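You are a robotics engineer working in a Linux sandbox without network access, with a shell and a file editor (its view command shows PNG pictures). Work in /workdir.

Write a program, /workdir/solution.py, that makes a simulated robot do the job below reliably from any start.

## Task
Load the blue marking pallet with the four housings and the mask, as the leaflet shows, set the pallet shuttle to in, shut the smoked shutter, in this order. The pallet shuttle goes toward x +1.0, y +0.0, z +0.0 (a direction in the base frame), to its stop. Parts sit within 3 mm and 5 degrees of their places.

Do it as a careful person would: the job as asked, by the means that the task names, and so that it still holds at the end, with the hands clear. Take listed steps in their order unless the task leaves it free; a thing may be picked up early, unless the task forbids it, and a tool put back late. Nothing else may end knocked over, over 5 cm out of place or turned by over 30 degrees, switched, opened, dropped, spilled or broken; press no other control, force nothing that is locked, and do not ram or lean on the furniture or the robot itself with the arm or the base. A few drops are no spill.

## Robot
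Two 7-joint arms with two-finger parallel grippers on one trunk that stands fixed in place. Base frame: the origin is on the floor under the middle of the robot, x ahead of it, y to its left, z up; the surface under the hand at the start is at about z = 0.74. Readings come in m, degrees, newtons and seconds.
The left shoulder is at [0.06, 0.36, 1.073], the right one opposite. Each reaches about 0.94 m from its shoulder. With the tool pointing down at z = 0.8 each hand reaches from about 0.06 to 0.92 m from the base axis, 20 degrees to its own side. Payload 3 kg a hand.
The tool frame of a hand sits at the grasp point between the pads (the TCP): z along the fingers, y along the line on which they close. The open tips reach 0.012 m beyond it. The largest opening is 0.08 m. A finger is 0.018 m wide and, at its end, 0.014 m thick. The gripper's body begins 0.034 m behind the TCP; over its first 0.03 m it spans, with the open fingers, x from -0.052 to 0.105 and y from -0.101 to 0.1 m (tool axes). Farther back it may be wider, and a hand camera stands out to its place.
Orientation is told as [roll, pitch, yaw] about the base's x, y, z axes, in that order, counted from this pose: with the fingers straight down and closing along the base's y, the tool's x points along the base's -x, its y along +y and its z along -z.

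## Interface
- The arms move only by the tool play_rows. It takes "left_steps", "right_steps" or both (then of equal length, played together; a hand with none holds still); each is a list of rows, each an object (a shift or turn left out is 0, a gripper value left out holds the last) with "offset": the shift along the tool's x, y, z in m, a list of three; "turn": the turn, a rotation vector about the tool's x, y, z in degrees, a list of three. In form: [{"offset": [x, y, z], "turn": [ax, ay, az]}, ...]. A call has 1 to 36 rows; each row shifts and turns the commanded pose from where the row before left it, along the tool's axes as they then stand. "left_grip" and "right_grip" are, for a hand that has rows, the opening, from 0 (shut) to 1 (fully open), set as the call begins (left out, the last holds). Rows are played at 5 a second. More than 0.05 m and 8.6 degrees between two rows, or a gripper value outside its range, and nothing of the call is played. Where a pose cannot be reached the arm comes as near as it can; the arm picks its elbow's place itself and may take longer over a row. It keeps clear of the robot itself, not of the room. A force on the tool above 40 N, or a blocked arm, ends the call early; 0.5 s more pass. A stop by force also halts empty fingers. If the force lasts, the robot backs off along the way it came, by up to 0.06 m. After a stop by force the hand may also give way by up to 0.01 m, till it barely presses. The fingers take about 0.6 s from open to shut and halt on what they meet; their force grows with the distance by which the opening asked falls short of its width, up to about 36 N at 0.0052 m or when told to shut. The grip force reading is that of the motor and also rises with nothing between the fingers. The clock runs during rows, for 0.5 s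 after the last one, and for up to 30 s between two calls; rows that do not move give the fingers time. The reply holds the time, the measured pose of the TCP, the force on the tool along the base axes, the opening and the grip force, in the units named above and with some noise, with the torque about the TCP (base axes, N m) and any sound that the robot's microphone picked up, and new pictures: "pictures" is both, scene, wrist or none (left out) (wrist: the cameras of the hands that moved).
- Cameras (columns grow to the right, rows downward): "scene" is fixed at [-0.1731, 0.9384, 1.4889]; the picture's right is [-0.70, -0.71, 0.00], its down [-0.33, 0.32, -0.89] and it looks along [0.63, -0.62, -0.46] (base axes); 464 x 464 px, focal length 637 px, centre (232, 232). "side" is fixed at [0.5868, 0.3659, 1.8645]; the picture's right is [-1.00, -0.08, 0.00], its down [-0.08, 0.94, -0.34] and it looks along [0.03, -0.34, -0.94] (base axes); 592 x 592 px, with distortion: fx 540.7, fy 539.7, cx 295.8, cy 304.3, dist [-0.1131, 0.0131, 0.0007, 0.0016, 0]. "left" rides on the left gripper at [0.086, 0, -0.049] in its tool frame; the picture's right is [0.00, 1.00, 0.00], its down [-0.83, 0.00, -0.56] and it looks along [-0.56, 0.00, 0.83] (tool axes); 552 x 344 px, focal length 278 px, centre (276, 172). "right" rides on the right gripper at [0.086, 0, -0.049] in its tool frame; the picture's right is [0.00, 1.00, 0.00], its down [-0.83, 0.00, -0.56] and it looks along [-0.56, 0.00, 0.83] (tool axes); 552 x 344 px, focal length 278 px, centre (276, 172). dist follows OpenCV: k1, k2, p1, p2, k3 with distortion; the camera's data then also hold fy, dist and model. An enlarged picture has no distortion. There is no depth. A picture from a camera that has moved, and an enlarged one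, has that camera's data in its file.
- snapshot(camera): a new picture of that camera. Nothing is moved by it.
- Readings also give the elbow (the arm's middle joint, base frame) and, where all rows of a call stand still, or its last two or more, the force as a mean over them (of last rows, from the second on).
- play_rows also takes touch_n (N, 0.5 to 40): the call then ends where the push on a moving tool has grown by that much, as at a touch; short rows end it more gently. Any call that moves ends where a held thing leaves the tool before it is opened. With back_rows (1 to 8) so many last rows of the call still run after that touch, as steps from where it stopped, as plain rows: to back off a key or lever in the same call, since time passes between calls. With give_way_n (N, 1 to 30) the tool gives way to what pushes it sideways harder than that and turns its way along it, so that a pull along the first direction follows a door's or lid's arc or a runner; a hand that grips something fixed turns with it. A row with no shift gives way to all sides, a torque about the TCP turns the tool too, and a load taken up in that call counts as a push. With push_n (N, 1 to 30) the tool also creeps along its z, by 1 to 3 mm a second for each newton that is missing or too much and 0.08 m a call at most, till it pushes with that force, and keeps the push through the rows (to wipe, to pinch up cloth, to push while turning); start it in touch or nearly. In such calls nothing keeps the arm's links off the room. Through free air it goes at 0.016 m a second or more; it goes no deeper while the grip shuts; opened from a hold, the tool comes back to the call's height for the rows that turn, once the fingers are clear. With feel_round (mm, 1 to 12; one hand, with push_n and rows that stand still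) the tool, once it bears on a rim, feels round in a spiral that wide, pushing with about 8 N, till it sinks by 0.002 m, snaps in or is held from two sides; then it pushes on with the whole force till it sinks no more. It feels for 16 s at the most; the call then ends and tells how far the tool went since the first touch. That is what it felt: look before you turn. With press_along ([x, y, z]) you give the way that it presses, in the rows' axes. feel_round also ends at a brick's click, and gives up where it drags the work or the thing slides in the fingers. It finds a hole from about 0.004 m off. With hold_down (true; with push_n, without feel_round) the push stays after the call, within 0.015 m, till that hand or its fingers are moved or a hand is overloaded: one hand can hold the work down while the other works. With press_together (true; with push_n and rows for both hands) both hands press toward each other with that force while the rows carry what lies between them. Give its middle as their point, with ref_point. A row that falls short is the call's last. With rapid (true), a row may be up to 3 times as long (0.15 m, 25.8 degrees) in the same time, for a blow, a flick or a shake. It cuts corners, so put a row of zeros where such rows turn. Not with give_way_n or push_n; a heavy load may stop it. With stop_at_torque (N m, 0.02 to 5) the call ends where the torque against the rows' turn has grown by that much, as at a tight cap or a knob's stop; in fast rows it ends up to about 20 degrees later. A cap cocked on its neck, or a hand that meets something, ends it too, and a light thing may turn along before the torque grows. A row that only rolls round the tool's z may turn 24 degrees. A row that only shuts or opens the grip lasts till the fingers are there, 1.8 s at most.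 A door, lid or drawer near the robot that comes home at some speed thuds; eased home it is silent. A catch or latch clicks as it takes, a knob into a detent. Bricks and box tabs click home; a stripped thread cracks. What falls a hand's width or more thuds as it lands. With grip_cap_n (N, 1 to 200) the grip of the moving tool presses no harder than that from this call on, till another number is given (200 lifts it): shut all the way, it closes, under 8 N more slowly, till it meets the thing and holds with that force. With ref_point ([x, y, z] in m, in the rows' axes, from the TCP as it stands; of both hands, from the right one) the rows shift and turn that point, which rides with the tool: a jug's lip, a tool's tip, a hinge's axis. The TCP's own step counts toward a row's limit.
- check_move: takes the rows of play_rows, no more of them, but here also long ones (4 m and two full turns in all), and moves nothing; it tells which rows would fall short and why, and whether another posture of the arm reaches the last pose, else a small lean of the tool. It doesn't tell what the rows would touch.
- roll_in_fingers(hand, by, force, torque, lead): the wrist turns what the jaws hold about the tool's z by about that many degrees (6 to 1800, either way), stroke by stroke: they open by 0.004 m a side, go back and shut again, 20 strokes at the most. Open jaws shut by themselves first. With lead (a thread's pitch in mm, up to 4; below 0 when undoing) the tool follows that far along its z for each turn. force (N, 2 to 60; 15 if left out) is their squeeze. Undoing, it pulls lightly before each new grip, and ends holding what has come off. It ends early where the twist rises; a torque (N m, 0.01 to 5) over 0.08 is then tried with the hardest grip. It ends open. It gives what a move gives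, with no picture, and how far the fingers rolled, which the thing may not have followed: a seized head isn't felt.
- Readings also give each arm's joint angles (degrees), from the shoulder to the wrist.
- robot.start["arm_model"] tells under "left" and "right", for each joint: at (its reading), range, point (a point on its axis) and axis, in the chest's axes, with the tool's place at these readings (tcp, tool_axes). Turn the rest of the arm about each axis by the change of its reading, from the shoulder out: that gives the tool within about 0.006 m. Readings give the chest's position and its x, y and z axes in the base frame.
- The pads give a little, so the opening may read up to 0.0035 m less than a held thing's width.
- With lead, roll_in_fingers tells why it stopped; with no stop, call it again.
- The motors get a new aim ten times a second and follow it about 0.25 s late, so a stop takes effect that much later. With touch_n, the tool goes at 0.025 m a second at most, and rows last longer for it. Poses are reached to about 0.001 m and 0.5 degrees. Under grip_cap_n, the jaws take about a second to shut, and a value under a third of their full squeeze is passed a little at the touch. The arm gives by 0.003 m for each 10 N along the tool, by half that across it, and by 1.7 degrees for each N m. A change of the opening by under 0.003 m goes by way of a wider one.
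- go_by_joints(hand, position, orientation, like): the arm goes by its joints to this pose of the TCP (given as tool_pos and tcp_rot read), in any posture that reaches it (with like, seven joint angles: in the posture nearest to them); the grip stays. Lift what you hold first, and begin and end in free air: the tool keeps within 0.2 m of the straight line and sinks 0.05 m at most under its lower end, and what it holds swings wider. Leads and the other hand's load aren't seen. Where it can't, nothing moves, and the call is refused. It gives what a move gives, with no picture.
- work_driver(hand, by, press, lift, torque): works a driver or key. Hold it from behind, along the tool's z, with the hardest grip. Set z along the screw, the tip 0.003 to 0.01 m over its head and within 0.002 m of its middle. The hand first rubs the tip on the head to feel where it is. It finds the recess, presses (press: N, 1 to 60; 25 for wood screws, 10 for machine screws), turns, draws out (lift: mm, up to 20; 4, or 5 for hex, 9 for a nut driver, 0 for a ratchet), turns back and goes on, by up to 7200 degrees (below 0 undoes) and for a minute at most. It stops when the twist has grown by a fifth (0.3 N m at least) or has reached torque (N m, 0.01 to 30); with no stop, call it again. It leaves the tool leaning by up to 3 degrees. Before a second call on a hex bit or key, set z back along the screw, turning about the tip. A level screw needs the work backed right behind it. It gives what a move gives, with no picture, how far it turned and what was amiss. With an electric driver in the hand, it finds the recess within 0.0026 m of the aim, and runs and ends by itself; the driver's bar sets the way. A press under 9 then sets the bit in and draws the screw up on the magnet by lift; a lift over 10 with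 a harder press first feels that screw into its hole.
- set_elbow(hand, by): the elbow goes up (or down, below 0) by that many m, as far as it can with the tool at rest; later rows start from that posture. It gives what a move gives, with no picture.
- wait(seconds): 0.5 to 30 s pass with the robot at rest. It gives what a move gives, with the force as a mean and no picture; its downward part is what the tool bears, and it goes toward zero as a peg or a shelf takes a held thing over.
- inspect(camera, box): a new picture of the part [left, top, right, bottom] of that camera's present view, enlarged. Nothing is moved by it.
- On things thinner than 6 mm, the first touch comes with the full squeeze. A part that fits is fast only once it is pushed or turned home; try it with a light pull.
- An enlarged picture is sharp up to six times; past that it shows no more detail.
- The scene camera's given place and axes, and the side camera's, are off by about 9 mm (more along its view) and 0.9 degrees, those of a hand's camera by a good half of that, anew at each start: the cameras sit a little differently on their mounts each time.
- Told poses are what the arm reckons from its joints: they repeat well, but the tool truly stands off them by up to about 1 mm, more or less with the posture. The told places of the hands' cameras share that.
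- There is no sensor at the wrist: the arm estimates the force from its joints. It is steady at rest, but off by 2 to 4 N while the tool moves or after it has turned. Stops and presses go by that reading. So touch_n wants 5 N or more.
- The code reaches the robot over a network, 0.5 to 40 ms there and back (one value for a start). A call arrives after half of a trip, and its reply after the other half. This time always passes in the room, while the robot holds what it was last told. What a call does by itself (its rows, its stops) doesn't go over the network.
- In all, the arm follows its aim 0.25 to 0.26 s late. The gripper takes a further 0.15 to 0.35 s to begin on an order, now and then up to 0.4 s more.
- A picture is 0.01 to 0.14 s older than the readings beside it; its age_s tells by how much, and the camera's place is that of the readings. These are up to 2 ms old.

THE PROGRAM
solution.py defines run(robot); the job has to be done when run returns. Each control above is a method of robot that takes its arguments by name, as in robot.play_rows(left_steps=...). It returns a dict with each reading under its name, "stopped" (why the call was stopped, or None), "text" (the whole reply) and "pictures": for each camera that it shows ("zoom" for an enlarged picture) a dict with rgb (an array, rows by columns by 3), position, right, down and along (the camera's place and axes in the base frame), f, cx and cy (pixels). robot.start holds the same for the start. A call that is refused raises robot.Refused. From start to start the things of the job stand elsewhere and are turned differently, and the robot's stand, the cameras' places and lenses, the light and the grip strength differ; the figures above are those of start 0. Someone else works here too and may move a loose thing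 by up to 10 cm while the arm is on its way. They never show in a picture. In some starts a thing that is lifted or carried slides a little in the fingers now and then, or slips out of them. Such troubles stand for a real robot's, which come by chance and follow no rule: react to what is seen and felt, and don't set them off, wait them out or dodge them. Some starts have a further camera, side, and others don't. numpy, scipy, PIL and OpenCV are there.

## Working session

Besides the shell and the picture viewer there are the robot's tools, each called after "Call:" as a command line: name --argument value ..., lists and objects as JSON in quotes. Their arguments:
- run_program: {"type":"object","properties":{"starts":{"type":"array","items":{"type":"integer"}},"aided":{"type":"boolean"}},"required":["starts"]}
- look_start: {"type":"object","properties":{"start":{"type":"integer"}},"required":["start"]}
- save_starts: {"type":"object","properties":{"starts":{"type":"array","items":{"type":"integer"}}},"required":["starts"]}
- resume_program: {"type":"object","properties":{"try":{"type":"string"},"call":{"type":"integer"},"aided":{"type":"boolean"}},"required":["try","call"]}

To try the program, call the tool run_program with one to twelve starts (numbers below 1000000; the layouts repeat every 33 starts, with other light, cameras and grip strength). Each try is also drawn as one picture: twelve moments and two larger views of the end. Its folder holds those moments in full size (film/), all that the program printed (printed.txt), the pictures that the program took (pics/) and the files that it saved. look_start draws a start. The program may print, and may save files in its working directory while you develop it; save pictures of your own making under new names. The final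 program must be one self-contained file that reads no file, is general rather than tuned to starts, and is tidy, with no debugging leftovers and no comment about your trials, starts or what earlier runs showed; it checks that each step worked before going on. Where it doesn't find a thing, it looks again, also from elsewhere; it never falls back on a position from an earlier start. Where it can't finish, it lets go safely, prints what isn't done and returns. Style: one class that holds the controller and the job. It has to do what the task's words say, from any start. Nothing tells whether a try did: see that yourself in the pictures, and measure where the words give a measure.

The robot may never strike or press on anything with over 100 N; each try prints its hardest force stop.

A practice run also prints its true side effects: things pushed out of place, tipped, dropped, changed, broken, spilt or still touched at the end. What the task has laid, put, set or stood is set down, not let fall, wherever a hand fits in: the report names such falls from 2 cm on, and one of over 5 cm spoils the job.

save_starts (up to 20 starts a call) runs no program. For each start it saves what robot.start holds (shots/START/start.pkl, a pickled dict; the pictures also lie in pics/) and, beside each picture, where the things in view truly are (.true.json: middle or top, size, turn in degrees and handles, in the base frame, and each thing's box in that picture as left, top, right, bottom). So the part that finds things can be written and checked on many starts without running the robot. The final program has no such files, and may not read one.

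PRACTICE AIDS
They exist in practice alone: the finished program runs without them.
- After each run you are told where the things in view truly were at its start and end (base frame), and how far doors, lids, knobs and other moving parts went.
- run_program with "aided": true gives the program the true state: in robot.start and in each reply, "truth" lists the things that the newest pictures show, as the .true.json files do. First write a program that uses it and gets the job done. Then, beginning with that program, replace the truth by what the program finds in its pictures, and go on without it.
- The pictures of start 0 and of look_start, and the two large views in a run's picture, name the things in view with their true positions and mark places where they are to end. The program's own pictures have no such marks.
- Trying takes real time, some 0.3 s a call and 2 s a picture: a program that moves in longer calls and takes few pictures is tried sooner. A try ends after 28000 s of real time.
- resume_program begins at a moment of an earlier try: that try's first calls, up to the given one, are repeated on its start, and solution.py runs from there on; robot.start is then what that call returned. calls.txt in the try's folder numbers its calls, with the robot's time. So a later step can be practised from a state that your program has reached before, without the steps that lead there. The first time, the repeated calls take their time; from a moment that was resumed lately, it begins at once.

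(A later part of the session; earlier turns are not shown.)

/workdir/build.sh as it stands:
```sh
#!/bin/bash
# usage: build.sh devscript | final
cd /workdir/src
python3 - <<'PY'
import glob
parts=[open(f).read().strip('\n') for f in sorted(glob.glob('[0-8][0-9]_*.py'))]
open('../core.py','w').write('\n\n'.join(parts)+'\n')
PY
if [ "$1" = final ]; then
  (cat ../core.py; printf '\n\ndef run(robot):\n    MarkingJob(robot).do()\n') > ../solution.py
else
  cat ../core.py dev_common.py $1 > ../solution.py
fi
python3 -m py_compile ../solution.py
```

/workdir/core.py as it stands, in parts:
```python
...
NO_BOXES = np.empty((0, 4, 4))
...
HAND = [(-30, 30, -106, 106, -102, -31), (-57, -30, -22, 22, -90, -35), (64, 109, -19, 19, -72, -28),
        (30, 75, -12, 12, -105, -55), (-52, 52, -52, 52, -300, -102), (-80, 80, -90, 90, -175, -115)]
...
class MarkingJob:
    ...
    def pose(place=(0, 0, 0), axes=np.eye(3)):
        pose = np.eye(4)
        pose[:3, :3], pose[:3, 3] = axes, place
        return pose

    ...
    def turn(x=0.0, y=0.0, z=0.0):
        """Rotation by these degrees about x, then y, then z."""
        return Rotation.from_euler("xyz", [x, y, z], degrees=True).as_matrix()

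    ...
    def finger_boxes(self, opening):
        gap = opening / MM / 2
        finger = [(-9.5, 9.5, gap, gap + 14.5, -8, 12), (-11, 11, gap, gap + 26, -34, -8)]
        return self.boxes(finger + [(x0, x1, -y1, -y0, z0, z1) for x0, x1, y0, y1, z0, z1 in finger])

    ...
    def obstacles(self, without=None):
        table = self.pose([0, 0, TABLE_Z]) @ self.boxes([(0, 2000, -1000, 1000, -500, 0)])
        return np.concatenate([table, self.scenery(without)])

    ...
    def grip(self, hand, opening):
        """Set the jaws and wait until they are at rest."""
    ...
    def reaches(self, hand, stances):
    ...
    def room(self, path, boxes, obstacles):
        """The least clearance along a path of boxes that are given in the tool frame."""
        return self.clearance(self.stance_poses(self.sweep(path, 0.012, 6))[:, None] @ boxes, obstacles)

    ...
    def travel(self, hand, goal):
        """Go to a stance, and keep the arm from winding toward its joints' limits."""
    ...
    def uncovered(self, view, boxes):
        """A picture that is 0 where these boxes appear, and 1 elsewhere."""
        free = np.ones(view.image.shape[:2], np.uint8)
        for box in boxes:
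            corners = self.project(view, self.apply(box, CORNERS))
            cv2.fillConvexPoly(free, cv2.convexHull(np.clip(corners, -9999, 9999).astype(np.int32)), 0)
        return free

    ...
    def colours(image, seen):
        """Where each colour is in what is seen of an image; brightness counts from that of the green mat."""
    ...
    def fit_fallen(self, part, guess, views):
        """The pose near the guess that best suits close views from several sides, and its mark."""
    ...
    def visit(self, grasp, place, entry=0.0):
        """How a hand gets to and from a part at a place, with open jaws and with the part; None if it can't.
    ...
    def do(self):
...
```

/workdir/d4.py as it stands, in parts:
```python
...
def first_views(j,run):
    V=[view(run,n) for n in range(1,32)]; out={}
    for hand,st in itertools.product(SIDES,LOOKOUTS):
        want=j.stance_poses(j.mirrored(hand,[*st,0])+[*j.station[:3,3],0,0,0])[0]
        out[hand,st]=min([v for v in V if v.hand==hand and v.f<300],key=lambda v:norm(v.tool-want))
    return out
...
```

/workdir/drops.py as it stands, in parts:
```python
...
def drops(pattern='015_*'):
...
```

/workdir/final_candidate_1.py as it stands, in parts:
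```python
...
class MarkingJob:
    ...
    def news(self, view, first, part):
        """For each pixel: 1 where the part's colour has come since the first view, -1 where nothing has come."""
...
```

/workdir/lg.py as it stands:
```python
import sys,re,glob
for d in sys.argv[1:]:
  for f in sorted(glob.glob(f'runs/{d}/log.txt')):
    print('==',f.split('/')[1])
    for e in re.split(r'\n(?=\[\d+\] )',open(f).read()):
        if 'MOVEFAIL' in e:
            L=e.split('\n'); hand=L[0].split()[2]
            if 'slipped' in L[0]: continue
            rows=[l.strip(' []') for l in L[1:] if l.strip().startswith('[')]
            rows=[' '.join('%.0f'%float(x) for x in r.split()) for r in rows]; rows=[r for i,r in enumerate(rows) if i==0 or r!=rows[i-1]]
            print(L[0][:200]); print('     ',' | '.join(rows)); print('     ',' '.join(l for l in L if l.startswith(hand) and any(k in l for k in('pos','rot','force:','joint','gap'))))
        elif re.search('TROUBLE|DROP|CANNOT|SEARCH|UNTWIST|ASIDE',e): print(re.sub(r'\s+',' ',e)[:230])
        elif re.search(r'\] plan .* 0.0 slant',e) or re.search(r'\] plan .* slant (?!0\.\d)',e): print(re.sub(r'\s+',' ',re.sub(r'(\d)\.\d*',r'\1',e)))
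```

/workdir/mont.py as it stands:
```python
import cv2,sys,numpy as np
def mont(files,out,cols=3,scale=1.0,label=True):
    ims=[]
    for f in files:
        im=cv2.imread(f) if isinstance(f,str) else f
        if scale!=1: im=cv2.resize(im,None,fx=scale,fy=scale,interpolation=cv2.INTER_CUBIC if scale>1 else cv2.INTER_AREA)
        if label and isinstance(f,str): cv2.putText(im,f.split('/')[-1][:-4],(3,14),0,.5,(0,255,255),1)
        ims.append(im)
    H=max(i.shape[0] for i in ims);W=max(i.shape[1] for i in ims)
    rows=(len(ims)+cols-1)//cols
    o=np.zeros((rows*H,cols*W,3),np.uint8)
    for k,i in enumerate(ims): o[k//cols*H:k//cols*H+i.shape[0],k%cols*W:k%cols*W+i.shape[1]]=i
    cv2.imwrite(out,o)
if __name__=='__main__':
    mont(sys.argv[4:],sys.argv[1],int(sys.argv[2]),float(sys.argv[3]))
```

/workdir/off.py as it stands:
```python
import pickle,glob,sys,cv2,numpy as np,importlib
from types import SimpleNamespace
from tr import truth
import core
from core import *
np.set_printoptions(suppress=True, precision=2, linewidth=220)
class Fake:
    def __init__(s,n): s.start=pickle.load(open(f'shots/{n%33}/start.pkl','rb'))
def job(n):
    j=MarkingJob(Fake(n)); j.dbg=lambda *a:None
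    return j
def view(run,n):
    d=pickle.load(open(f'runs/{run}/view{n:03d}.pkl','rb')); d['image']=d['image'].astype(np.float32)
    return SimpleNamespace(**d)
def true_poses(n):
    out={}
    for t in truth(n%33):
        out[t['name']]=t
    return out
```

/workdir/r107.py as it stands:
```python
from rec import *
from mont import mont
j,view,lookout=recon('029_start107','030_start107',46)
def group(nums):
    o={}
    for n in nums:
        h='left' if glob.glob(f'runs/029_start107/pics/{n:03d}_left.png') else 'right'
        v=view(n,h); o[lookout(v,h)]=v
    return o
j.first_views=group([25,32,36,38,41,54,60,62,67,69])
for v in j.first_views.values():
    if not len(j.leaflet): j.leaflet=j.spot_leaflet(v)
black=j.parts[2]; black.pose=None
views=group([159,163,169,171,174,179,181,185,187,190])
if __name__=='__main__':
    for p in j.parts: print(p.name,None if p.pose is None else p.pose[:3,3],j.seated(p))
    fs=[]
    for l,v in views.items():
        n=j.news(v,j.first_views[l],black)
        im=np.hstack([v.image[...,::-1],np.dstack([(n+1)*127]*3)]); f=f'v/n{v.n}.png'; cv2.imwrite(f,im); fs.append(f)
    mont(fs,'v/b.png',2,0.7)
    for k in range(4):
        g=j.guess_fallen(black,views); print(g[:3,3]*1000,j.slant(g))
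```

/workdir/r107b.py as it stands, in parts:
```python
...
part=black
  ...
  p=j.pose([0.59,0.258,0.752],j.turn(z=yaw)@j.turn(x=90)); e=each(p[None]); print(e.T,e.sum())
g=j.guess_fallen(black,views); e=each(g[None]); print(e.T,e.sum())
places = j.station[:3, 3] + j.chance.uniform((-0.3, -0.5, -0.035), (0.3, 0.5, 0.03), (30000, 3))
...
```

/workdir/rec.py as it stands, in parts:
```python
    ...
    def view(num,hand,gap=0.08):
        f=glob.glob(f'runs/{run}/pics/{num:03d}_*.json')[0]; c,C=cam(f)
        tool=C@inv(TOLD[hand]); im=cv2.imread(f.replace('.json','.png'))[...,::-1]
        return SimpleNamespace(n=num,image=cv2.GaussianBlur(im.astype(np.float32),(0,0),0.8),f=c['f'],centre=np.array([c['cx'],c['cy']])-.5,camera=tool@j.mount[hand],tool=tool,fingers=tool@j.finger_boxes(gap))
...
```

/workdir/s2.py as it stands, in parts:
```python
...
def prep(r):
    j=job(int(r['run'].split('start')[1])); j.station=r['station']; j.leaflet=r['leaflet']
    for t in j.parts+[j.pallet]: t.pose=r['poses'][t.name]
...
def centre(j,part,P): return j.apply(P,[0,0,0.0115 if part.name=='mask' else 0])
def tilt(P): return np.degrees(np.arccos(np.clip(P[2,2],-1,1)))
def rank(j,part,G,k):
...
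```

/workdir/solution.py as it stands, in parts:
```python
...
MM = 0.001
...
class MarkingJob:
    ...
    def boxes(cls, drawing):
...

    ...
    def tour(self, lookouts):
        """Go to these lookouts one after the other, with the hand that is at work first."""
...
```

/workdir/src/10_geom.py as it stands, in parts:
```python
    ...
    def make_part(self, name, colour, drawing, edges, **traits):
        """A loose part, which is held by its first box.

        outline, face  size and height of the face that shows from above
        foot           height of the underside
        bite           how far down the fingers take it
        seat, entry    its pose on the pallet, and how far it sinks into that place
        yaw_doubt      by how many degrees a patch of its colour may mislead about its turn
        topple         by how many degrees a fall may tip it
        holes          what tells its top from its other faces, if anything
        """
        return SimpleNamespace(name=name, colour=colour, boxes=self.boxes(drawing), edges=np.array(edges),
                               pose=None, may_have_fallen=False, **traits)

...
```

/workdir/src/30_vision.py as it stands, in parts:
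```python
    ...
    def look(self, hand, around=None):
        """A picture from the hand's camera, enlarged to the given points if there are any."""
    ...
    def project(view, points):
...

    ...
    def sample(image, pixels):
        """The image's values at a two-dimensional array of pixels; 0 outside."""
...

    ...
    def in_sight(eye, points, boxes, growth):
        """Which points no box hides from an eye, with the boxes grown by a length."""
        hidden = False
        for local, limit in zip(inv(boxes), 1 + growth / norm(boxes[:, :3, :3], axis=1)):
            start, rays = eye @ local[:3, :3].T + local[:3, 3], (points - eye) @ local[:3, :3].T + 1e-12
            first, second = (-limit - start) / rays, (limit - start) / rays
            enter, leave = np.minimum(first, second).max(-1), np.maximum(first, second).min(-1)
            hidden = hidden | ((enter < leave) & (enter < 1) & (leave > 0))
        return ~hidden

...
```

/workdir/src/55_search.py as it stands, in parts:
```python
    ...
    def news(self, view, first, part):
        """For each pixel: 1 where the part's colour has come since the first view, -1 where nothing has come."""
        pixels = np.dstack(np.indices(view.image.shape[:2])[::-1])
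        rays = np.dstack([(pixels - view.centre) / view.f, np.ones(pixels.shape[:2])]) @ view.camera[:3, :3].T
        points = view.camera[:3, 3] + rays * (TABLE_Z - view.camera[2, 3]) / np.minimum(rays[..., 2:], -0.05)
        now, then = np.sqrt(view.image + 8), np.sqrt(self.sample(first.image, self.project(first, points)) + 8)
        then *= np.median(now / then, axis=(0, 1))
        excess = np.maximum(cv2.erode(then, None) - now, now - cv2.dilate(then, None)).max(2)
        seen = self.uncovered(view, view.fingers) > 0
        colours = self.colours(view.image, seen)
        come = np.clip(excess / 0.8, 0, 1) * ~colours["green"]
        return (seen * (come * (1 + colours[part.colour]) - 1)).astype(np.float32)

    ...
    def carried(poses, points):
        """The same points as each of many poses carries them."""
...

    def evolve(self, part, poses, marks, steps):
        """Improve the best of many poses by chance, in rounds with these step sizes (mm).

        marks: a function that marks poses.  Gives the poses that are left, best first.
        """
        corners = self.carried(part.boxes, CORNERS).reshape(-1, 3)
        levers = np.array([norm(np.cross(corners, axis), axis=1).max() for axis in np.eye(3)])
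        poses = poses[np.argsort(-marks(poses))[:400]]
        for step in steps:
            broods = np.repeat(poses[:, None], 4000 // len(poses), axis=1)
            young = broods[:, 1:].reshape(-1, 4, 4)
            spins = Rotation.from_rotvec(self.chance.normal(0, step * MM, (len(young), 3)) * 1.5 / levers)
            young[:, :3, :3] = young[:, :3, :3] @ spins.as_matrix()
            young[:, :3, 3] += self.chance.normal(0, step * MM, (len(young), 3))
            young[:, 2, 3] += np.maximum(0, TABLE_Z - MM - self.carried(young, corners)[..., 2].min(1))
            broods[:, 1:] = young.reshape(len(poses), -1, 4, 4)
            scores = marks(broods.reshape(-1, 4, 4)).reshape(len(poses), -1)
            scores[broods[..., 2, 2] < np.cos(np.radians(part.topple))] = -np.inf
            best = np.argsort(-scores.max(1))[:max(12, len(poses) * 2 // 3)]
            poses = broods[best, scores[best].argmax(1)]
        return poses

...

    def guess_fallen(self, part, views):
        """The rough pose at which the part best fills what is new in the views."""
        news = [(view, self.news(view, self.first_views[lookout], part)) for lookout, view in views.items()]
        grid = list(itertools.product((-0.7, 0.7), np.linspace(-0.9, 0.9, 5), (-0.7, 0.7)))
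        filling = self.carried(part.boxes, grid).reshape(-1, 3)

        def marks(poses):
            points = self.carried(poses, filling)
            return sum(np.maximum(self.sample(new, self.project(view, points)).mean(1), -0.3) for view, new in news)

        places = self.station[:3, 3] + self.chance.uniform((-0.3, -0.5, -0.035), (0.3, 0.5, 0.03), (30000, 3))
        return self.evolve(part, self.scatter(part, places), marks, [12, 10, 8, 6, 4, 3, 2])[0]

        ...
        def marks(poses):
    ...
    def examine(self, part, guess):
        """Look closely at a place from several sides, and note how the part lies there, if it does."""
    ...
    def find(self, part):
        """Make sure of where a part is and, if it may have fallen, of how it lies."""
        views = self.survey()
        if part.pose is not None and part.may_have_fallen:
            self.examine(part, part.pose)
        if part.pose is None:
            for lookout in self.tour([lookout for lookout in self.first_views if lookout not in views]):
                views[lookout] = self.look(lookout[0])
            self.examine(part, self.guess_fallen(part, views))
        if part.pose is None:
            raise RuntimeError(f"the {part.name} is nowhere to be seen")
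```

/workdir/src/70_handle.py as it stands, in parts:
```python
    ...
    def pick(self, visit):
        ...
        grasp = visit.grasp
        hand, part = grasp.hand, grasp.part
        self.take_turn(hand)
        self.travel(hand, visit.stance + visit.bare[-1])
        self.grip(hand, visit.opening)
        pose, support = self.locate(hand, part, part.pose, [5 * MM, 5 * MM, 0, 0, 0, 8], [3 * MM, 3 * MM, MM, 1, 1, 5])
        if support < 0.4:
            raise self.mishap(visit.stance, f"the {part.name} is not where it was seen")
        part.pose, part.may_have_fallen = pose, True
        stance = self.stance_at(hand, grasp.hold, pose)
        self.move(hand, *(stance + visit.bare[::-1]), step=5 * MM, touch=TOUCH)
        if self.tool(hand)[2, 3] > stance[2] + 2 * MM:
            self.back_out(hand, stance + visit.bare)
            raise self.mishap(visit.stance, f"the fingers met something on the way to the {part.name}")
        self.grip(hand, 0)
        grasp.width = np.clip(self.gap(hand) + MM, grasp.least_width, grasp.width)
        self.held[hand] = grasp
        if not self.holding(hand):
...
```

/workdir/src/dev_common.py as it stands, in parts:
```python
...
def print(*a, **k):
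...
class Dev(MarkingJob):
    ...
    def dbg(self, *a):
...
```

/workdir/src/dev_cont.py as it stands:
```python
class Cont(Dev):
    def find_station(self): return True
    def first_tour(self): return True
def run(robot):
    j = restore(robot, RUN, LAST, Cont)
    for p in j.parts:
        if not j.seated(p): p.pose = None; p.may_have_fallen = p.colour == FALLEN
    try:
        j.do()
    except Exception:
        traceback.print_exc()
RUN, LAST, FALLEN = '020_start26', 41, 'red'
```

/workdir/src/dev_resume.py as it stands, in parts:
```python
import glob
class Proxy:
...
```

```bash
cd /workdir && python - <<'E'
import re
f='src/55_search.py'; s=open(f).read()

s=s.replace('''        levers = np.array([norm(np.cross(corners, axis), axis=1).max() for axis in np.eye(3)])
        poses = poses[np.argsort(-marks(poses))[:400]]
''','''        levers = np.array([norm(np.cross(corners, axis), axis=1).max() for axis in np.eye(3)])
        others = [other.pose @ other.boxes[0] for other in self.parts if other.pose is not None and other is not part]

        def judge(poses):
            """The marks of those poses that a fall can lead to and that pass through no other part."""
            apart = self.in_sight(poses[:, None, :3, 3], self.carried(poses, corners), others, -4 * MM).all(1)
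            return np.where(apart & (poses[:, 2, 2] >= np.cos(np.radians(part.topple))), marks(poses), -np.inf)

        poses = poses[np.argsort(-judge(poses))[:400]]
''')
s=s.replace('''            scores = marks(broods.reshape(-1, 4, 4)).reshape(len(poses), -1)
            scores[broods[..., 2, 2] < np.cos(np.radians(part.topple))] = -np.inf
''','''            scores = judge(broods.reshape(-1, 4, 4)).reshape(len(poses), -1)
''')
s=s.replace('''    def guess_fallen(self, part, views):
        """The rough pose at which the part best fills what is new in the views."""
''','''    def guess_fallen(self, part, views, tried):
        """The rough pose at which the part best fills what is new in the views, away from the poses tried."""
''')
s=s.replace('''            points = self.carried(poses, filling)
            return sum(np.maximum(self.sample(new, self.project(view, points)).mean(1), -0.3) for view, new in news)
''','''            points = self.carried(poses, filling)
            filled = sum(np.maximum(self.sample(new, self.project(view, points)).mean(1), -0.3) for view, new in news)
            return filled - len(news) * sum(norm((poses - other)[:, :3, 3], axis=1) < 25 * MM for other in tried)
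''')
s=s.replace('''        if part.pose is None:
            for lookout in self.tour([lookout for lookout in self.first_views if lookout not in views]):
                views[lookout] = self.look(lookout[0])
            self.examine(part, self.guess_fallen(part, views))
        if part.pose is None:
''','''        tried = []
        while part.pose is None and len(tried) < 3:
            for lookout in self.tour([lookout for lookout in self.first_views if lookout not in views]):
                views[lookout] = self.look(lookout[0])
            tried.append(self.guess_fallen(part, views, tried))
            self.examine(part, tried[-1])
        if part.pose is None:
''')
open(f,'w').write(s)
f='src/30_vision.py'; s=open(f).read()
s=s.replace('''        hidden = False
        for local, limit in zip(inv(boxes), 1 + growth / norm(boxes[:, :3, :3], axis=1)):
            start, rays''','''        hidden = np.zeros(np.broadcast(eye, points).shape[:-1], bool)
        for box in boxes:
            local, limit = inv(box), 1 + growth / norm(box[:3, :3], axis=0)
            start, rays''')
s=s.replace("            hidden = hidden | ((enter < leave) & (enter < 1) & (leave > 0))","            hidden |= (enter < leave) & (enter < 1) & (leave > 0)")
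open(f,'w').write(s)
E
./build.sh final; diff final_candidate_1.py solution.py; sed -i 's/j.guess_fallen(black,views)/j.guess_fallen(black,views,[])/' r107.py r107b.py; time python r107.py; cat s2.py | head -40
```

```text
582,583c582,584
<         hidden = False
<         for local, limit in zip(inv(boxes), 1 + growth / norm(boxes[:, :3, :3], axis=1)):
---
>         hidden = np.zeros(np.broadcast(eye, points).shape[:-1], bool)
>         for box in boxes:
>             local, limit = inv(box), 1 + growth / norm(box[:3, :3], axis=0)
587c588
<             hidden = hidden | ((enter < leave) & (enter < 1) & (leave > 0))
---
>             hidden |= (enter < leave) & (enter < 1) & (leave > 0)
896c897,904
<         poses = poses[np.argsort(-marks(poses))[:400]]
---
>         others = [other.pose @ other.boxes[0] for other in self.parts if other.pose is not None and other is not part]
> 
>         def judge(poses):
>             """The marks of those poses that a fall can lead to and that pass through no other part."""
>             apart = self.in_sight(poses[:, None, :3, 3], self.carried(poses, corners), others, -4 * MM).all(1)
>             return np.where(apart & (poses[:, 2, 2] >= np.cos(np.radians(part.topple))), marks(poses), -np.inf)
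> 
>         poses = poses[np.argsort(-judge(poses))[:400]]
905,906c913
<             scores = marks(broods.reshape(-1, 4, 4)).reshape(len(poses), -1)
<             scores[broods[..., 2, 2] < np.cos(np.radians(part.topple))] = -np.inf
---
>             scores = judge(broods.reshape(-1, 4, 4)).reshape(len(poses), -1)
919,920c926,927
<     def guess_fallen(self, part, views):
<         """The rough pose at which the part best fills what is new in the views."""
---
>     def guess_fallen(self, part, views, tried):
>         """The rough pose at which the part best fills what is new in the views, away from the poses tried."""
927c934,935
<             return sum(np.maximum(self.sample(new, self.project(view, points)).mean(1), -0.3) for view, new in news)
---
>             filled = sum(np.maximum(self.sample(new, self.project(view, points)).mean(1), -0.3) for view, new in news)
>             return filled - len(news) * sum(norm((poses - other)[:, :3, 3], axis=1) < 25 * MM for other in tried)
1013c1021,1022
<         if part.pose is None:
---
>         tried = []
>         while part.pose is None and len(tried) < 3:
1016c1025,1026
<             self.examine(part, self.guess_fallen(part, views))
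---
>             tried.append(self.guess_fallen(part, views, tried))
>             self.examine(part, tried[-1])
red housing [0.74 0.09 0.78] True
silver housing [0.74 0.06 0.78] True
black housing None False
gold housing [ 0.61 -0.18  0.75] False
mask [0.86 0.38 0.74] False
[589.36 256.44 762.28] 102.24961219582137
[590.94 259.44 761.41] 86.61898566396403
[590.07 258.21 757.1 ] 31.392242166776697
[587.9  257.58 762.71] 103.51832092086221
from drops import *
import time
from ov import overlay
def prep(r):
    j=job(int(r['run'].split('start')[1])); j.station=r['station']; j.leaflet=r['leaflet']
    for t in j.parts+[j.pallet]: t.pose=r['poses'][t.name]
    j.first_views={k:view(r['run'],n) for k,n in r['first'].items()}
    part=[p for p in j.parts if p.name==r['part']][0]
    return j,part,{k:view(r['run'],n) for k,n in r['whole'].items()}
def centre(j,part,P): return j.apply(P,[0,0,0.0115 if part.name=='mask' else 0])
def tilt(P): return np.degrees(np.arccos(np.clip(P[2,2],-1,1)))
def rank(j,part,G,k):
    v=j.first_views[k]; pts=j.surround(part,G,0); pts=(pts+pts.mean(0))/2
    seen=j.in_sight(v.camera[:3,3],pts,np.concatenate([v.fingers,j.scenery(part)]),-3*MM)&j.inside(v,j.project(v,pts),10)
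    return norm(v.camera[:3,3]-G[:3,3])-seen.mean()
if __name__=='__main__':
    D=drops(sys.argv[1]); ims=[]
    for i in map(int,sys.argv[2:]) if len(sys.argv)>2 else range(len(D)):
        r=D[i]; j,part,views=prep(r); t0=time.time(); c=np.array(r['true']['centre'])
        G=j.guess_fallen(part,views); t1=time.time(); g=(centre(j,part,G)-c)*1000
        if norm(g)>50: G=j.pose(c-[0,0,0.011*(part.name=='mask')],j.turn(z=r['true']['yaw']+90))
        keys=sorted(r['zoom'],key=lambda k:rank(j,part,G,k))[:5]
        Z=[view(r['run'],r['zoom'][k]) for k in keys]
        P,m=j.fit_fallen(part,G,Z); H=''
        if part.holes:
            C=[P@j.pose(axes=j.turn(x=a)) for a in (0,90,180,270)]; M=np.array([[j.hole_mark(v,part,Q) for v in Z] for Q in C]); P=C[M.sum(1).argmax()]
            H='holes %s best %s'%(M.sum(1),M[M.sum(1).argmax()])
        print(i,r['run'][4:],part.name[:5],'t',r['true']['tilt'],'guess',g.round(),'fit',((centre(j,part,P)-c)*1000).round(1),'tilt %.0f'%tilt(P),'m %.2f'%m,H,'%.0f+%.0fs'%(t1-t0,time.time()-t1),flush=True)
        for v in Z[:3]: ims.append(overlay(j,v,[(part,P,NO_BOXES)],0.5,1.2))
    mont(ims,'v/a.png',6)[ WARN:0@1.075] global loadsave.cpp:1063 imwrite_ Unsupported depth image for selected encoder is fallbacked to CV_8U.

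real	0m8.399s
user	0m8.102s
sys	0m0.496s
```

```bash
cd /workdir && cat drops.py | head -40; ls runs/*/drops.pkl 2>/dev/null; nproc; cat src/dev_drops.py | head -60
```

```text
from off import *
from mont import mont
def drops(pattern='015_*'):
    out=[]
    for f in sorted(glob.glob(f'runs/{pattern}/drops.pkl')):
        run=f.split('/')[1]; first=pickle.load(open(f'runs/{run}/first.pkl','rb')); fh=open(f,'rb')
        while True:
            try: r=pickle.load(fh)
            except EOFError: break
            r['run']=run; r['first']=first; out.append(r)
    return out
if __name__=='__main__':
    ims=[]
    for r in drops(sys.argv[1]):
        if r['true']['centre'][2]<0.7515 and r['true']['tilt']==0: continue
        for key in [('left',LOOKOUTS[1]),('left',LOOKOUTS[2]),('right',LOOKOUTS[2])]:
            if key in r['zoom']: im=view(r['run'],r['zoom'][key]).image[...,::-1].astype(np.uint8).copy()
            else: im=np.zeros((344,552,3),np.uint8)
            im=cv2.resize(im,None,fx=.5,fy=.5,interpolation=cv2.INTER_AREA)
            cv2.putText(im,f"{r['run'][4:]} {r['part'][:5]} t{r['true']['tilt']}",(3,14),0,.45,(0,255,255),1); ims.append(im)
    mont(ims,'v/a.png',6)
runs/015_start0/drops.pkl
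runs/015_start11/drops.pkl
runs/015_start2/drops.pkl
runs/015_start8/drops.pkl
runs/015_start9/drops.pkl
2
def run(robot):
    j = Dev(robot)
    seed = int(abs(robot.start['left_tool_pos'][0] * 1e4 + robot.start['right_tool_pos'][1] * 1e4)) + SEED
    rng = np.random.default_rng(seed)
    def truth():
        return {(t['name'], tuple(t['centre'])): t for t in j.reading.get('truth', [])}
    try:
        j.find_station()
        first = j.survey()
        pickle.dump({k: v.n for k, v in first.items()}, open('first.pkl', 'wb'))
        k = rng.integers(0, 4)
        for part in j.parts[:k]:
            j.load(part)
        for part in j.parts[k:]:
            try:
                if part.pose is None: j.survey()
                pick, put = j.plan(part)
                j.pick(pick)
                hand = pick.grasp.hand
                goal = put.stance + put.laden[-1]
                goal[:2] = j.station[:2, 3] + [rng.uniform(-0.09, 0.03), SIDES[hand] * rng.uniform(0, 0.14 if part.name != 'mask' else 0.17)]
                goal[2] = 0.85
                goal[3] += rng.uniform(-40, 40)
                if part.name != 'mask' and rng.random() < 0.3: goal[4] = 55; goal[2] = 0.87
                if not j.reaches(hand, goal): goal[3:5] = put.stance[3:5]
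                j.travel(hand, goal)
            except RuntimeError as e:
                j.dbg('TROUBLE', e)
                if 'slipped' not in str(e):
                    j.recover(); continue
                hand = pick.grasp.hand
            j.grip(hand, 0.06); j.held[hand] = None
            at = j.tool(hand)[:3, 3]
            known = [p for p in j.parts if p.pose is not None]
            rec = dict(part=part.name, at=at, whole={}, zoom={}, poses={p.name: p.pose for p in j.parts + [j.pallet]}, station=j.station, leaflet=j.leaflet, truth={})
            j.move(hand, j.raised(j.here(hand), 0.0))
            centre = None
            for h, st in j.tour(list(itertools.product(SIDES, LOOKOUTS))):
                rec['whole'][h, st] = j.look(h).n
                T = robot.snapshot(camera=h)['truth'] if not rec['truth'] or centre is None else []
                for t in T:
                    rec['truth'][t['name'], tuple(t['centre'])] = t
                if centre is None:
                    cand = [t for t in rec['truth'].values() if part.name.split()[-1] in t['name']
                            and all(norm(np.array(t['centre'][:2]) - p[:2]) > 0.006 for p in [q.pose[:3, 3] for q in known] + DROPPED)]
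                    if cand:
                        rec['true'] = min(cand, key=lambda t: norm(np.array(t['centre'][:2]) - at[:2])); centre = np.array(rec['true']['centre'])
                if centre is not None:
                    r = 0.09 if part.name == 'mask' else 0.035
                    rec['zoom'][h, st] = j.look(h, centre + CORNERS * [r, r, 0.025]).n
            if centre is not None: DROPPED.append(centre)
            rec['dropped'] = list(DROPPED)
            j.dbg('DROP', part.name, at * 1000, rec.get('true'))
            pickle.dump(rec, open('drops.pkl', 'ab'))
    except Exception:
        traceback.print_exc()
DROPPED = []
SEED = 0
```

```bash
cd /workdir && cat > s3.py <<'E'
from s2 import *
D=drops('015_*')
for i,r in enumerate(D):
    j,part,views=prep(r); c=np.array(r['true']['centre']); out=[]; tried=[]
    for k in range(3):
        G=j.guess_fallen(part,views,tried); tried.append(G); e=norm(centre(j,part,G)-c)*1000; out.append(round(e))
        if e<25: break
    if e>=25: G=j.pose(c-[0,0,0.011*(part.name=='mask')],j.turn(z=r['true']['yaw']+90))
    keys=sorted(r['zoom'],key=lambda k:rank(j,part,G,k))[:5]
    Z=[view(r['run'],r['zoom'][k]) for k in keys]
    P,m=j.fit_fallen(part,G,Z)
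    print(i,r['run'][4:],part.name[:5],'t',r['true']['tilt'],'guess err',out,'fit',((centre(j,part,P)-c)*1000).round(1),'tilt %.0f'%tilt(P),'m %.2f'%m,flush=True)
E
time python s3.py 2>&1 | tail -30
```

```text
0 start0 black t 90 guess err [3] fit [-0.1  0.1 -0.1] tilt 89 m 0.62
1 start0 mask t 17 guess err [23] fit [-0.5 -0.1  0.2] tilt 17 m 0.59
2 start11 silve t 13 guess err [19] fit [ 0.1 -0.5  0.6] tilt 167 m 0.55
3 start11 black t 90 guess err [1] fit [ 0.3 -0.5 -0.7] tilt 89 m 0.68
4 start11 gold  t 0 guess err [8] fit [ 0.1 -1.   0.6] tilt 179 m 0.70
5 start11 mask t 15 guess err [18] fit [-0.7 -1.2  0.6] tilt 15 m 0.62
6 start2 gold  t 0 guess err [670, 269, 301] fit [-0.5 -0.6  1.4] tilt 179 m 0.70
7 start2 mask t 0 guess err [268, 484, 501] fit [-1.2 -2.2  2.2] tilt 1 m 0.66
8 start8 gold  t 180 guess err [6] fit [ 1.3 -1.6 -0.7] tilt 179 m 0.52
9 start9 red h t 22 guess err [1] fit [-0.6  0.2  1.4] tilt 159 m 0.54
10 start9 silve t 0 guess err [7] fit [0.2 1.5 0.7] tilt 178 m 0.47
11 start9 black t 0 guess err [5] fit [ 0.1  2.  -0.4] tilt 179 m 0.41
12 start9 gold  t 90 guess err [3] fit [-0.1  0.9  0.2] tilt 88 m 0.53
13 start9 mask t 7 guess err [11] fit [-0.7  1.7  2.4] tilt 7 m 0.43
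real	2m13.937s
user	2m5.344s
sys	0m6.010s
```

```bash
cd /workdir && cat > s4.py <<'E'
from s2 import *
import final_candidate_1 as old
D=drops('015_*'); fs=[]
for i in (6,7):
    r=D[i]; j,part,views=prep(r); c=np.array(r['true']['centre'])
    G=j.guess_fallen(part,views,[])
    j.__class__=old.MarkingJob; G0=j.guess_fallen(part,views); j.__class__=MarkingJob
    print(r['true'],r['at'],r['station'][:3,3],'new',G[:3,3],'old',G0[:3,3],{k:None if p is None else p[:3,3] for k,p in r['poses'].items()})
    for l,v in list(views.items())[:10:3]:
        n=j.news(v,j.first_views[l],part)
        im=np.hstack([j.first_views[l].image[...,::-1],v.image[...,::-1],np.dstack([(n+1)*127]*3)]).astype(np.uint8); f=f'v/n{i}_{v.n}.png'; cv2.imwrite(f,im); fs.append(f)
mont(fs,'v/b.png',2,0.5)
E
python s4.py
```

```text
{'name': 'sensor housing', 'centre': [0.457, -0.168, 0.751], 'size': [0.024, 0.04, 0.022], 'yaw': 64.0, 'tilt': 0, 'foot_top_z': [0.74, 0.762]} [ 0.46 -0.17  0.8 ] [0.48 0.04 0.78] new [0.2  0.45 0.78] old [ 0.23 -0.28  0.76] {'red housing': array([0.49, 0.09, 0.78]), 'silver housing': array([0.49, 0.06, 0.78]), 'black housing': array([0.49, 0.02, 0.78]), 'gold housing': None, 'mask': array([0.65, 0.25, 0.74]), 'pallet': array([0.49, 0.04, 0.78])}
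{'name': 'marking mask', 'centre': [0.649, 0.256, 0.751], 'size': [0.158, 0.054, 0.023], 'yaw': -26.0, 'tilt': 0, 'foot_top_z': [0.74, 0.763]} [0.65 0.26 0.8 ] [0.48 0.04 0.78] new [0.48 0.05 0.79] old [0.48 0.06 0.78] {'red housing': array([0.49, 0.09, 0.78]), 'silver housing': array([0.49, 0.06, 0.78]), 'black housing': array([0.49, 0.02, 0.78]), 'gold housing': None, 'mask': None, 'pallet': array([0.49, 0.04, 0.78])}
```

View /workdir/v/b.png

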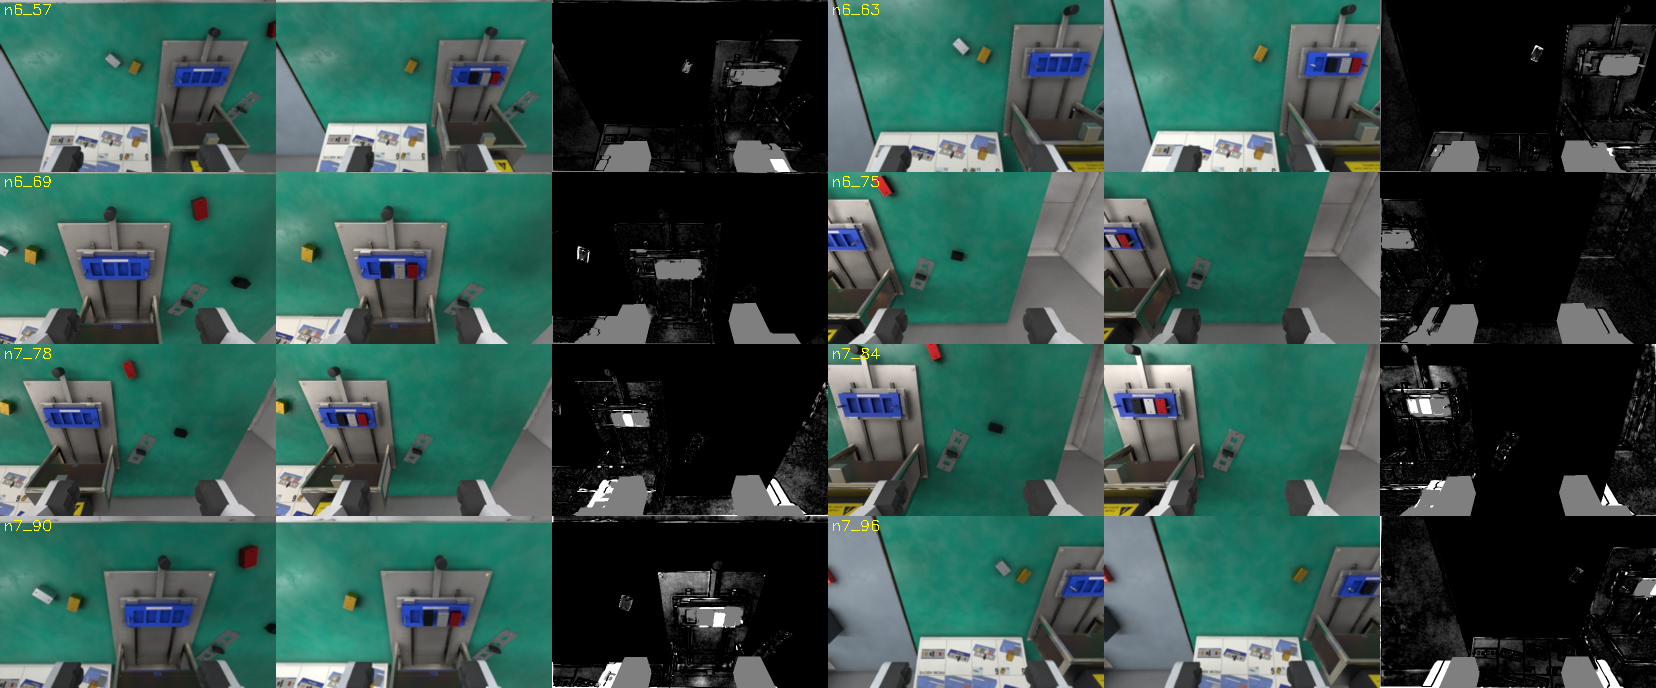

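```bash
cd /workdir && python - <<'E'
f='src/55_search.py'; s=open(f).read()
s=s.replace('''        """For each pixel: 1 where the part's colour has come since the first view, -1 where nothing has come."""
''','''        """For each pixel: 1 where the part's colour has come since the first view, -1 where nothing has come.

        The place that the part was taken from counts as changed, since it may have fallen back there.
        """
''')
s=s.replace('''        come = np.clip(excess / 0.8, 0, 1) * ~colours["green"]
''','''        come = np.clip(excess / 0.8, 1 - self.uncovered(view, part.taken_from), 1) * ~colours["green"]
''')
open(f,'w').write(s)
f='src/10_geom.py'; s=open(f).read()
s=s.replace("pose=None, may_have_fallen=False, **traits)","pose=None, taken_from=NO_BOXES, may_have_fallen=False, **traits)")
open(f,'w').write(s)
f='src/70_handle.py'; s=open(f).read()
s=s.replace("        part.pose, part.may_have_fallen = pose, True\n","        part.pose, part.taken_from, part.may_have_fallen = pose, pose @ part.boxes, True\n")
open(f,'w').write(s)
E
./build.sh final; cat > s4.py <<'E'
from s2 import *
D=drops('015_*'); fs=[]
for i in (6,7):
    r=D[i]; j,part,views=prep(r); c=np.array(r['true']['centre'])
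    part.taken_from=j.pose(c-[-0.002,0.001,0.011*(part.name=='mask')],j.turn(z=r['true']['yaw']+91))@part.boxes
    tried=[]
    for k in range(3):
        G=j.guess_fallen(part,views,tried); tried.append(G); print(i,(centre(j,part,G)-c)*1000)
E
python s4.py
```

```text
6 [-1.94 -0.59 10.3 ]
6 [-9.15 -3.6  34.76]
6 [-250.48 -279.91   -3.82]
7 [ 3.21 -7.8   2.36]
7 [ 25.48 -18.97   4.15]
7 [-35.33  14.59   1.48]
```

```bash
cd /workdir && sed -i "s/^RUN, LAST, FALLEN = .*/RUN, LAST, FALLEN = '030_start107', 46, 'black'/" src/dev_cont.py && ./build.sh "dev_resume.py dev_cont.py" && grep -n "first_views\[hand, st\]" -B4 solution.py | head -12; grep -n "^\[.*fit 3[0-9] \|view" runs/030_start107/log.txt | head -3
```

```text
1607-        s = j.mirrored(hand, [*st, 0]) + [*j.station[:3, 3], 0, 0, 0]
1608-        want = j.stance_poses(s)[0]
1609-        C = [d for d in V[:30] if d['hand'] == hand and d['f'] < 300]
1610-        d = dict(min(C, key=lambda d: norm(d['tool'] - want))); d['image'] = d['image'].astype(np.float32)
1611:        j.first_views[hand, st] = SimpleNamespace(**d)
1612:        if not len(j.leaflet): j.leaflet = j.spot_leaflet(j.first_views[hand, st])
41:[85]     fit 34 mask [139.51 474.72 740.  ] [ 0.   -0.   25.44] sup 0.1
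46:[96]     fit 38 mask [864.32 381.69 739.99] [ 0.   -0.   57.31] sup 0.71
47:[96]     fit 39 black housing [599.92 312.35 750.99] [ -0.    -0.   115.37] sup 0.87
```

Call:
resume_program --try "029_start107" --call 133

```text
start 107: the program ran to its end; ended at 452 s after 159 calls; force stops 0; side effects: none; picture: runs/031_start107/film.png
truly, at the start (base frame, m): sensor housing middle [0.58, 0.164, 0.751], turned 152.0 degrees; sensor housing middle [0.718, 0.217, 0.751], turned 97.0 degrees; sensor housing middle [0.599, 0.311, 0.751], turned 27.0 degrees; sensor housing middle [0.608, -0.177, 0.751], turned -154.0 degrees; marking mask middle [0.862, 0.386, 0.751], turned 149.0 degrees; pallet shuttle middle [0.723, 0.04, 0.763], slid to 0.0 (shut 0.0, open 0.195); smoked shutter middle [0.868, 0.04, 0.894], slid to 0.0846 (shut 0.0, open 0.085); marking pallet middle [0.735, 0.04, 0.785], turned -90.0 degrees
truly, at the end (base frame, m): sensor housing middle [0.93, 0.089, 0.782], turned 90.0 degrees; sensor housing middle [0.93, 0.058, 0.782], turned 90.0 degrees; sensor housing middle [0.93, 0.024, 0.782], turned 90.0 degrees; sensor housing middle [0.93, -0.007, 0.782], turned -90.0 degrees; marking mask middle [0.93, 0.041, 0.804], turned 90.0 degrees; pallet shuttle middle [0.918, 0.04, 0.763], slid to 0.195 (shut 0.0, open 0.195); smoked shutter middle [0.868, 0.04, 0.81], slid to -0.0 (shut 0.0, open 0.085)
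truly, parts that move: pallet shuttle slides from 0 (shut) to 195 (open) mm: 0 at the start, 0 to 195 on the way, 195 at the end; smoked shutter slides from 0 (shut) to 85 (open) mm: 84.6 at the start, -0 to 84.6 on the way, -0 at the end
Done: the pallet is loaded, the shuttle is in and the shutter is shut.
```

```bash
cd /workdir && python lg.py 031_start107; grep -n "black" runs/031_start107/log.txt | head -30 | cut -c1-200
```

```text
== 031_start107
[204] SEARCH black housing guess [590.63 260.3 751. ] found [591.25 256.46 754.46] mark 0.42 [6, 7, 8, 9, 10]
[204] SEARCH tilt 90.55
[216] plan black housing left [ 588 254 771 -147 32 0] [590 126 768 -90 -20 0 ] 0 slant 90 38
[237] TROUBLE the black housing slipped out of the fingers.
[269] SEARCH black housing guess [585.23 127.41 751. ] found [589.29 126.57 750.99] mark 0.49 [17, 18, 19, 20, 21]
[269] SEARCH tilt 1.36
[280] plan black housing left [589 126 763 -90 0 1] [734 23 794 -91 -0 -0 ] 0 slant 1 0
3:[186]     fit 3 black housing [590.63 260.3  751.  ] [  0.    0.  122.1] sup 0.67
12:[204] SEARCH black housing guess [590.63 260.3  751.  ] found [591.25 256.46 754.46] mark 0.42 [6, 7, 8, 9, 10]
13:[204]     fit 6 black housing [592.8  257.88 753.71] [-88.89   0.48 -57.31] sup 0.75
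14:[204]     fit 7 black housing [590.92 256.32 754.39] [-91.36  -0.3  -57.41] sup 0.37
15:[204]     fit 8 black housing [591.7  255.94 754.64] [-89.54  -0.45 -57.05] sup 0.17
16:[204]     fit 9 black housing [591.17 256.84 754.02] [-89.39  -0.15 -56.4 ] sup 0.93
17:[204]     fit 10 black housing [590.5  256.73 754.32] [-90.22   0.11 -56.2 ] sup 0.63
18:[204]     fit 6 black housing [591.59 256.82 754.84] [  0.86  -0.49 -57.75] sup 0.42
19:[204]     fit 7 black housing [591.49 256.74 754.4 ] [ -0.6   -0.63 -57.51] sup 0.34
20:[204]     fit 8 black housing [591.34 256.05 754.64] [  0.8   -0.25 -57.4 ] sup 0.13
21:[204]     fit 9 black housing [591.03 256.81 754.9 ] [  1.39   0.05 -59.18] sup 0.43
22:[204]     fit 10 black housing [591.08 256.42 754.56] [ -1.76  -1.56 -57.08] sup 0.63
23:[204]     fit 6 black housing [592.8  257.9  753.66] [ 91.09   0.46 -57.32] sup 0.77
24:[204]     fit 7 black housing [590.93 256.3  754.42] [ 88.65  -0.39 -57.41] sup 0.38
25:[204]     fit 8 black housing [591.56 255.86 754.66] [ 90.16  -0.4  -57.19] sup 0.19
26:[204]     fit 9 black housing [591.16 256.87 754.01] [ 90.59  -0.13 -56.38] sup 0.89
27:[204]     fit 10 black housing [590.42 256.65 754.45] [ 89.76  -0.02 -56.55] sup 0.67
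28:[204]     fit 6 black housing [591.6  256.82 754.85] [-179.04   -0.5   -57.75] sup 0.51
29:[204]     fit 7 black housing [591.5  256.7  754.48] [179.4   -0.54 -57.52] sup 0.36
30:[204]     fit 8 black housing [591.41 256.08 754.67] [-179.34    0.03  -57.46] sup 0.14
31:[204]     fit 9 black housing [591.11 256.89 754.88] [-179.02    0.01  -59.46] sup 0.49
32:[204]     fit 10 black housing [591.08 256.43 754.56] [178.24  -1.58 -57.1 ] sup 0.68
33:[204]     fit 6 black housing [592.8  257.88 753.71] [-88.89   0.48 -57.31] sup 0.75
34:[204]     fit 7 black housing [590.92 256.32 754.39] [-91.36  -0.3  -57.41] sup 0.37
35:[204]     fit 8 black housing [591.7  255.94 754.64] [-89.54  -0.45 -57.05] sup 0.17
36:[204]     fit 9 black housing [591.17 256.84 754.02] [-89.39  -0.15 -56.4 ] sup 0.93
37:[204]     fit 10 black housing [590.5  256.73 754.32] [-90.22   0.11 -56.2 ] sup 0.63
38:[204]     fit 6 black housing [592.8  257.9  753.66] [ 91.09   0.46 -57.32] sup 0.77
39:[204]     fit 7 black housing [590.93 256.3  754.42] [ 88.65  -0.39 -57.41] sup 0.38
40:[204]     fit 8 black housing [591.56 255.86 754.66] [ 90.16  -0.4  -57.19] sup 0.19
```

```bash
cd /workdir && cat > src/dev_fumble2.py <<'E'
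class Fumble(Dev):
    blind = None
    def patches(self, plan, thing):
        return [] if thing is self.blind else super().patches(plan, thing)
    def examine(self, part, guess):
        super().examine(part, guess)
        if part.pose is not None: self.blind = None
    def put(self, visit):
        part, hand, rng = visit.grasp.part, visit.grasp.hand, self.rng
        if visit.entry and part.name in self.todo:
            self.todo.remove(part.name)
            boxes = np.concatenate([self.boxes(HAND), self.finger_boxes(0.06), visit.grasp.hold @ part.boxes])
            here = self.here(hand)
            for _ in range(80):
                t = max(0, rng.uniform(-0.4, 0.8))
                goal = here + t * (visit.stance + visit.laden[-1] - here)
                goal[2] = rng.uniform(0.80, 0.86)
                if part.name != 'mask': goal[4] = rng.choice([goal[4], 45, 50])
                if goal[0] > self.station[0, 3] - 0.13 or t == 0:
                    if self.reaches(hand, goal) and self.room([goal], boxes, self.obstacles()) > 0.008: break
            else: return super().put(visit)
            self.travel(hand, goal)
            self.grip(hand, visit.grasp.width + 0.012)
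            self.blind = part
            self.dbg('DROP', part.name, t, (goal[:3] - self.station[:3, 3]) * 1000, goal[4])
            raise RuntimeError('(dropped)')
        return super().put(visit)
def run(robot):
    j = Fumble(robot)
    j.rng = np.random.default_rng(int(robot.start['pictures']['left']['rgb'].sum()) + SEED)
    j.todo = [j.parts[i].name for i in j.rng.permutation([1, 2, 3, 4])[:COUNT]]
    try:
        j.do()
    except Exception:
        traceback.print_exc()
    j.dbg('end', time.process_time())
SEED, COUNT = 1, 3
E
./build.sh dev_fumble2.py
```

```text
(no output)
```

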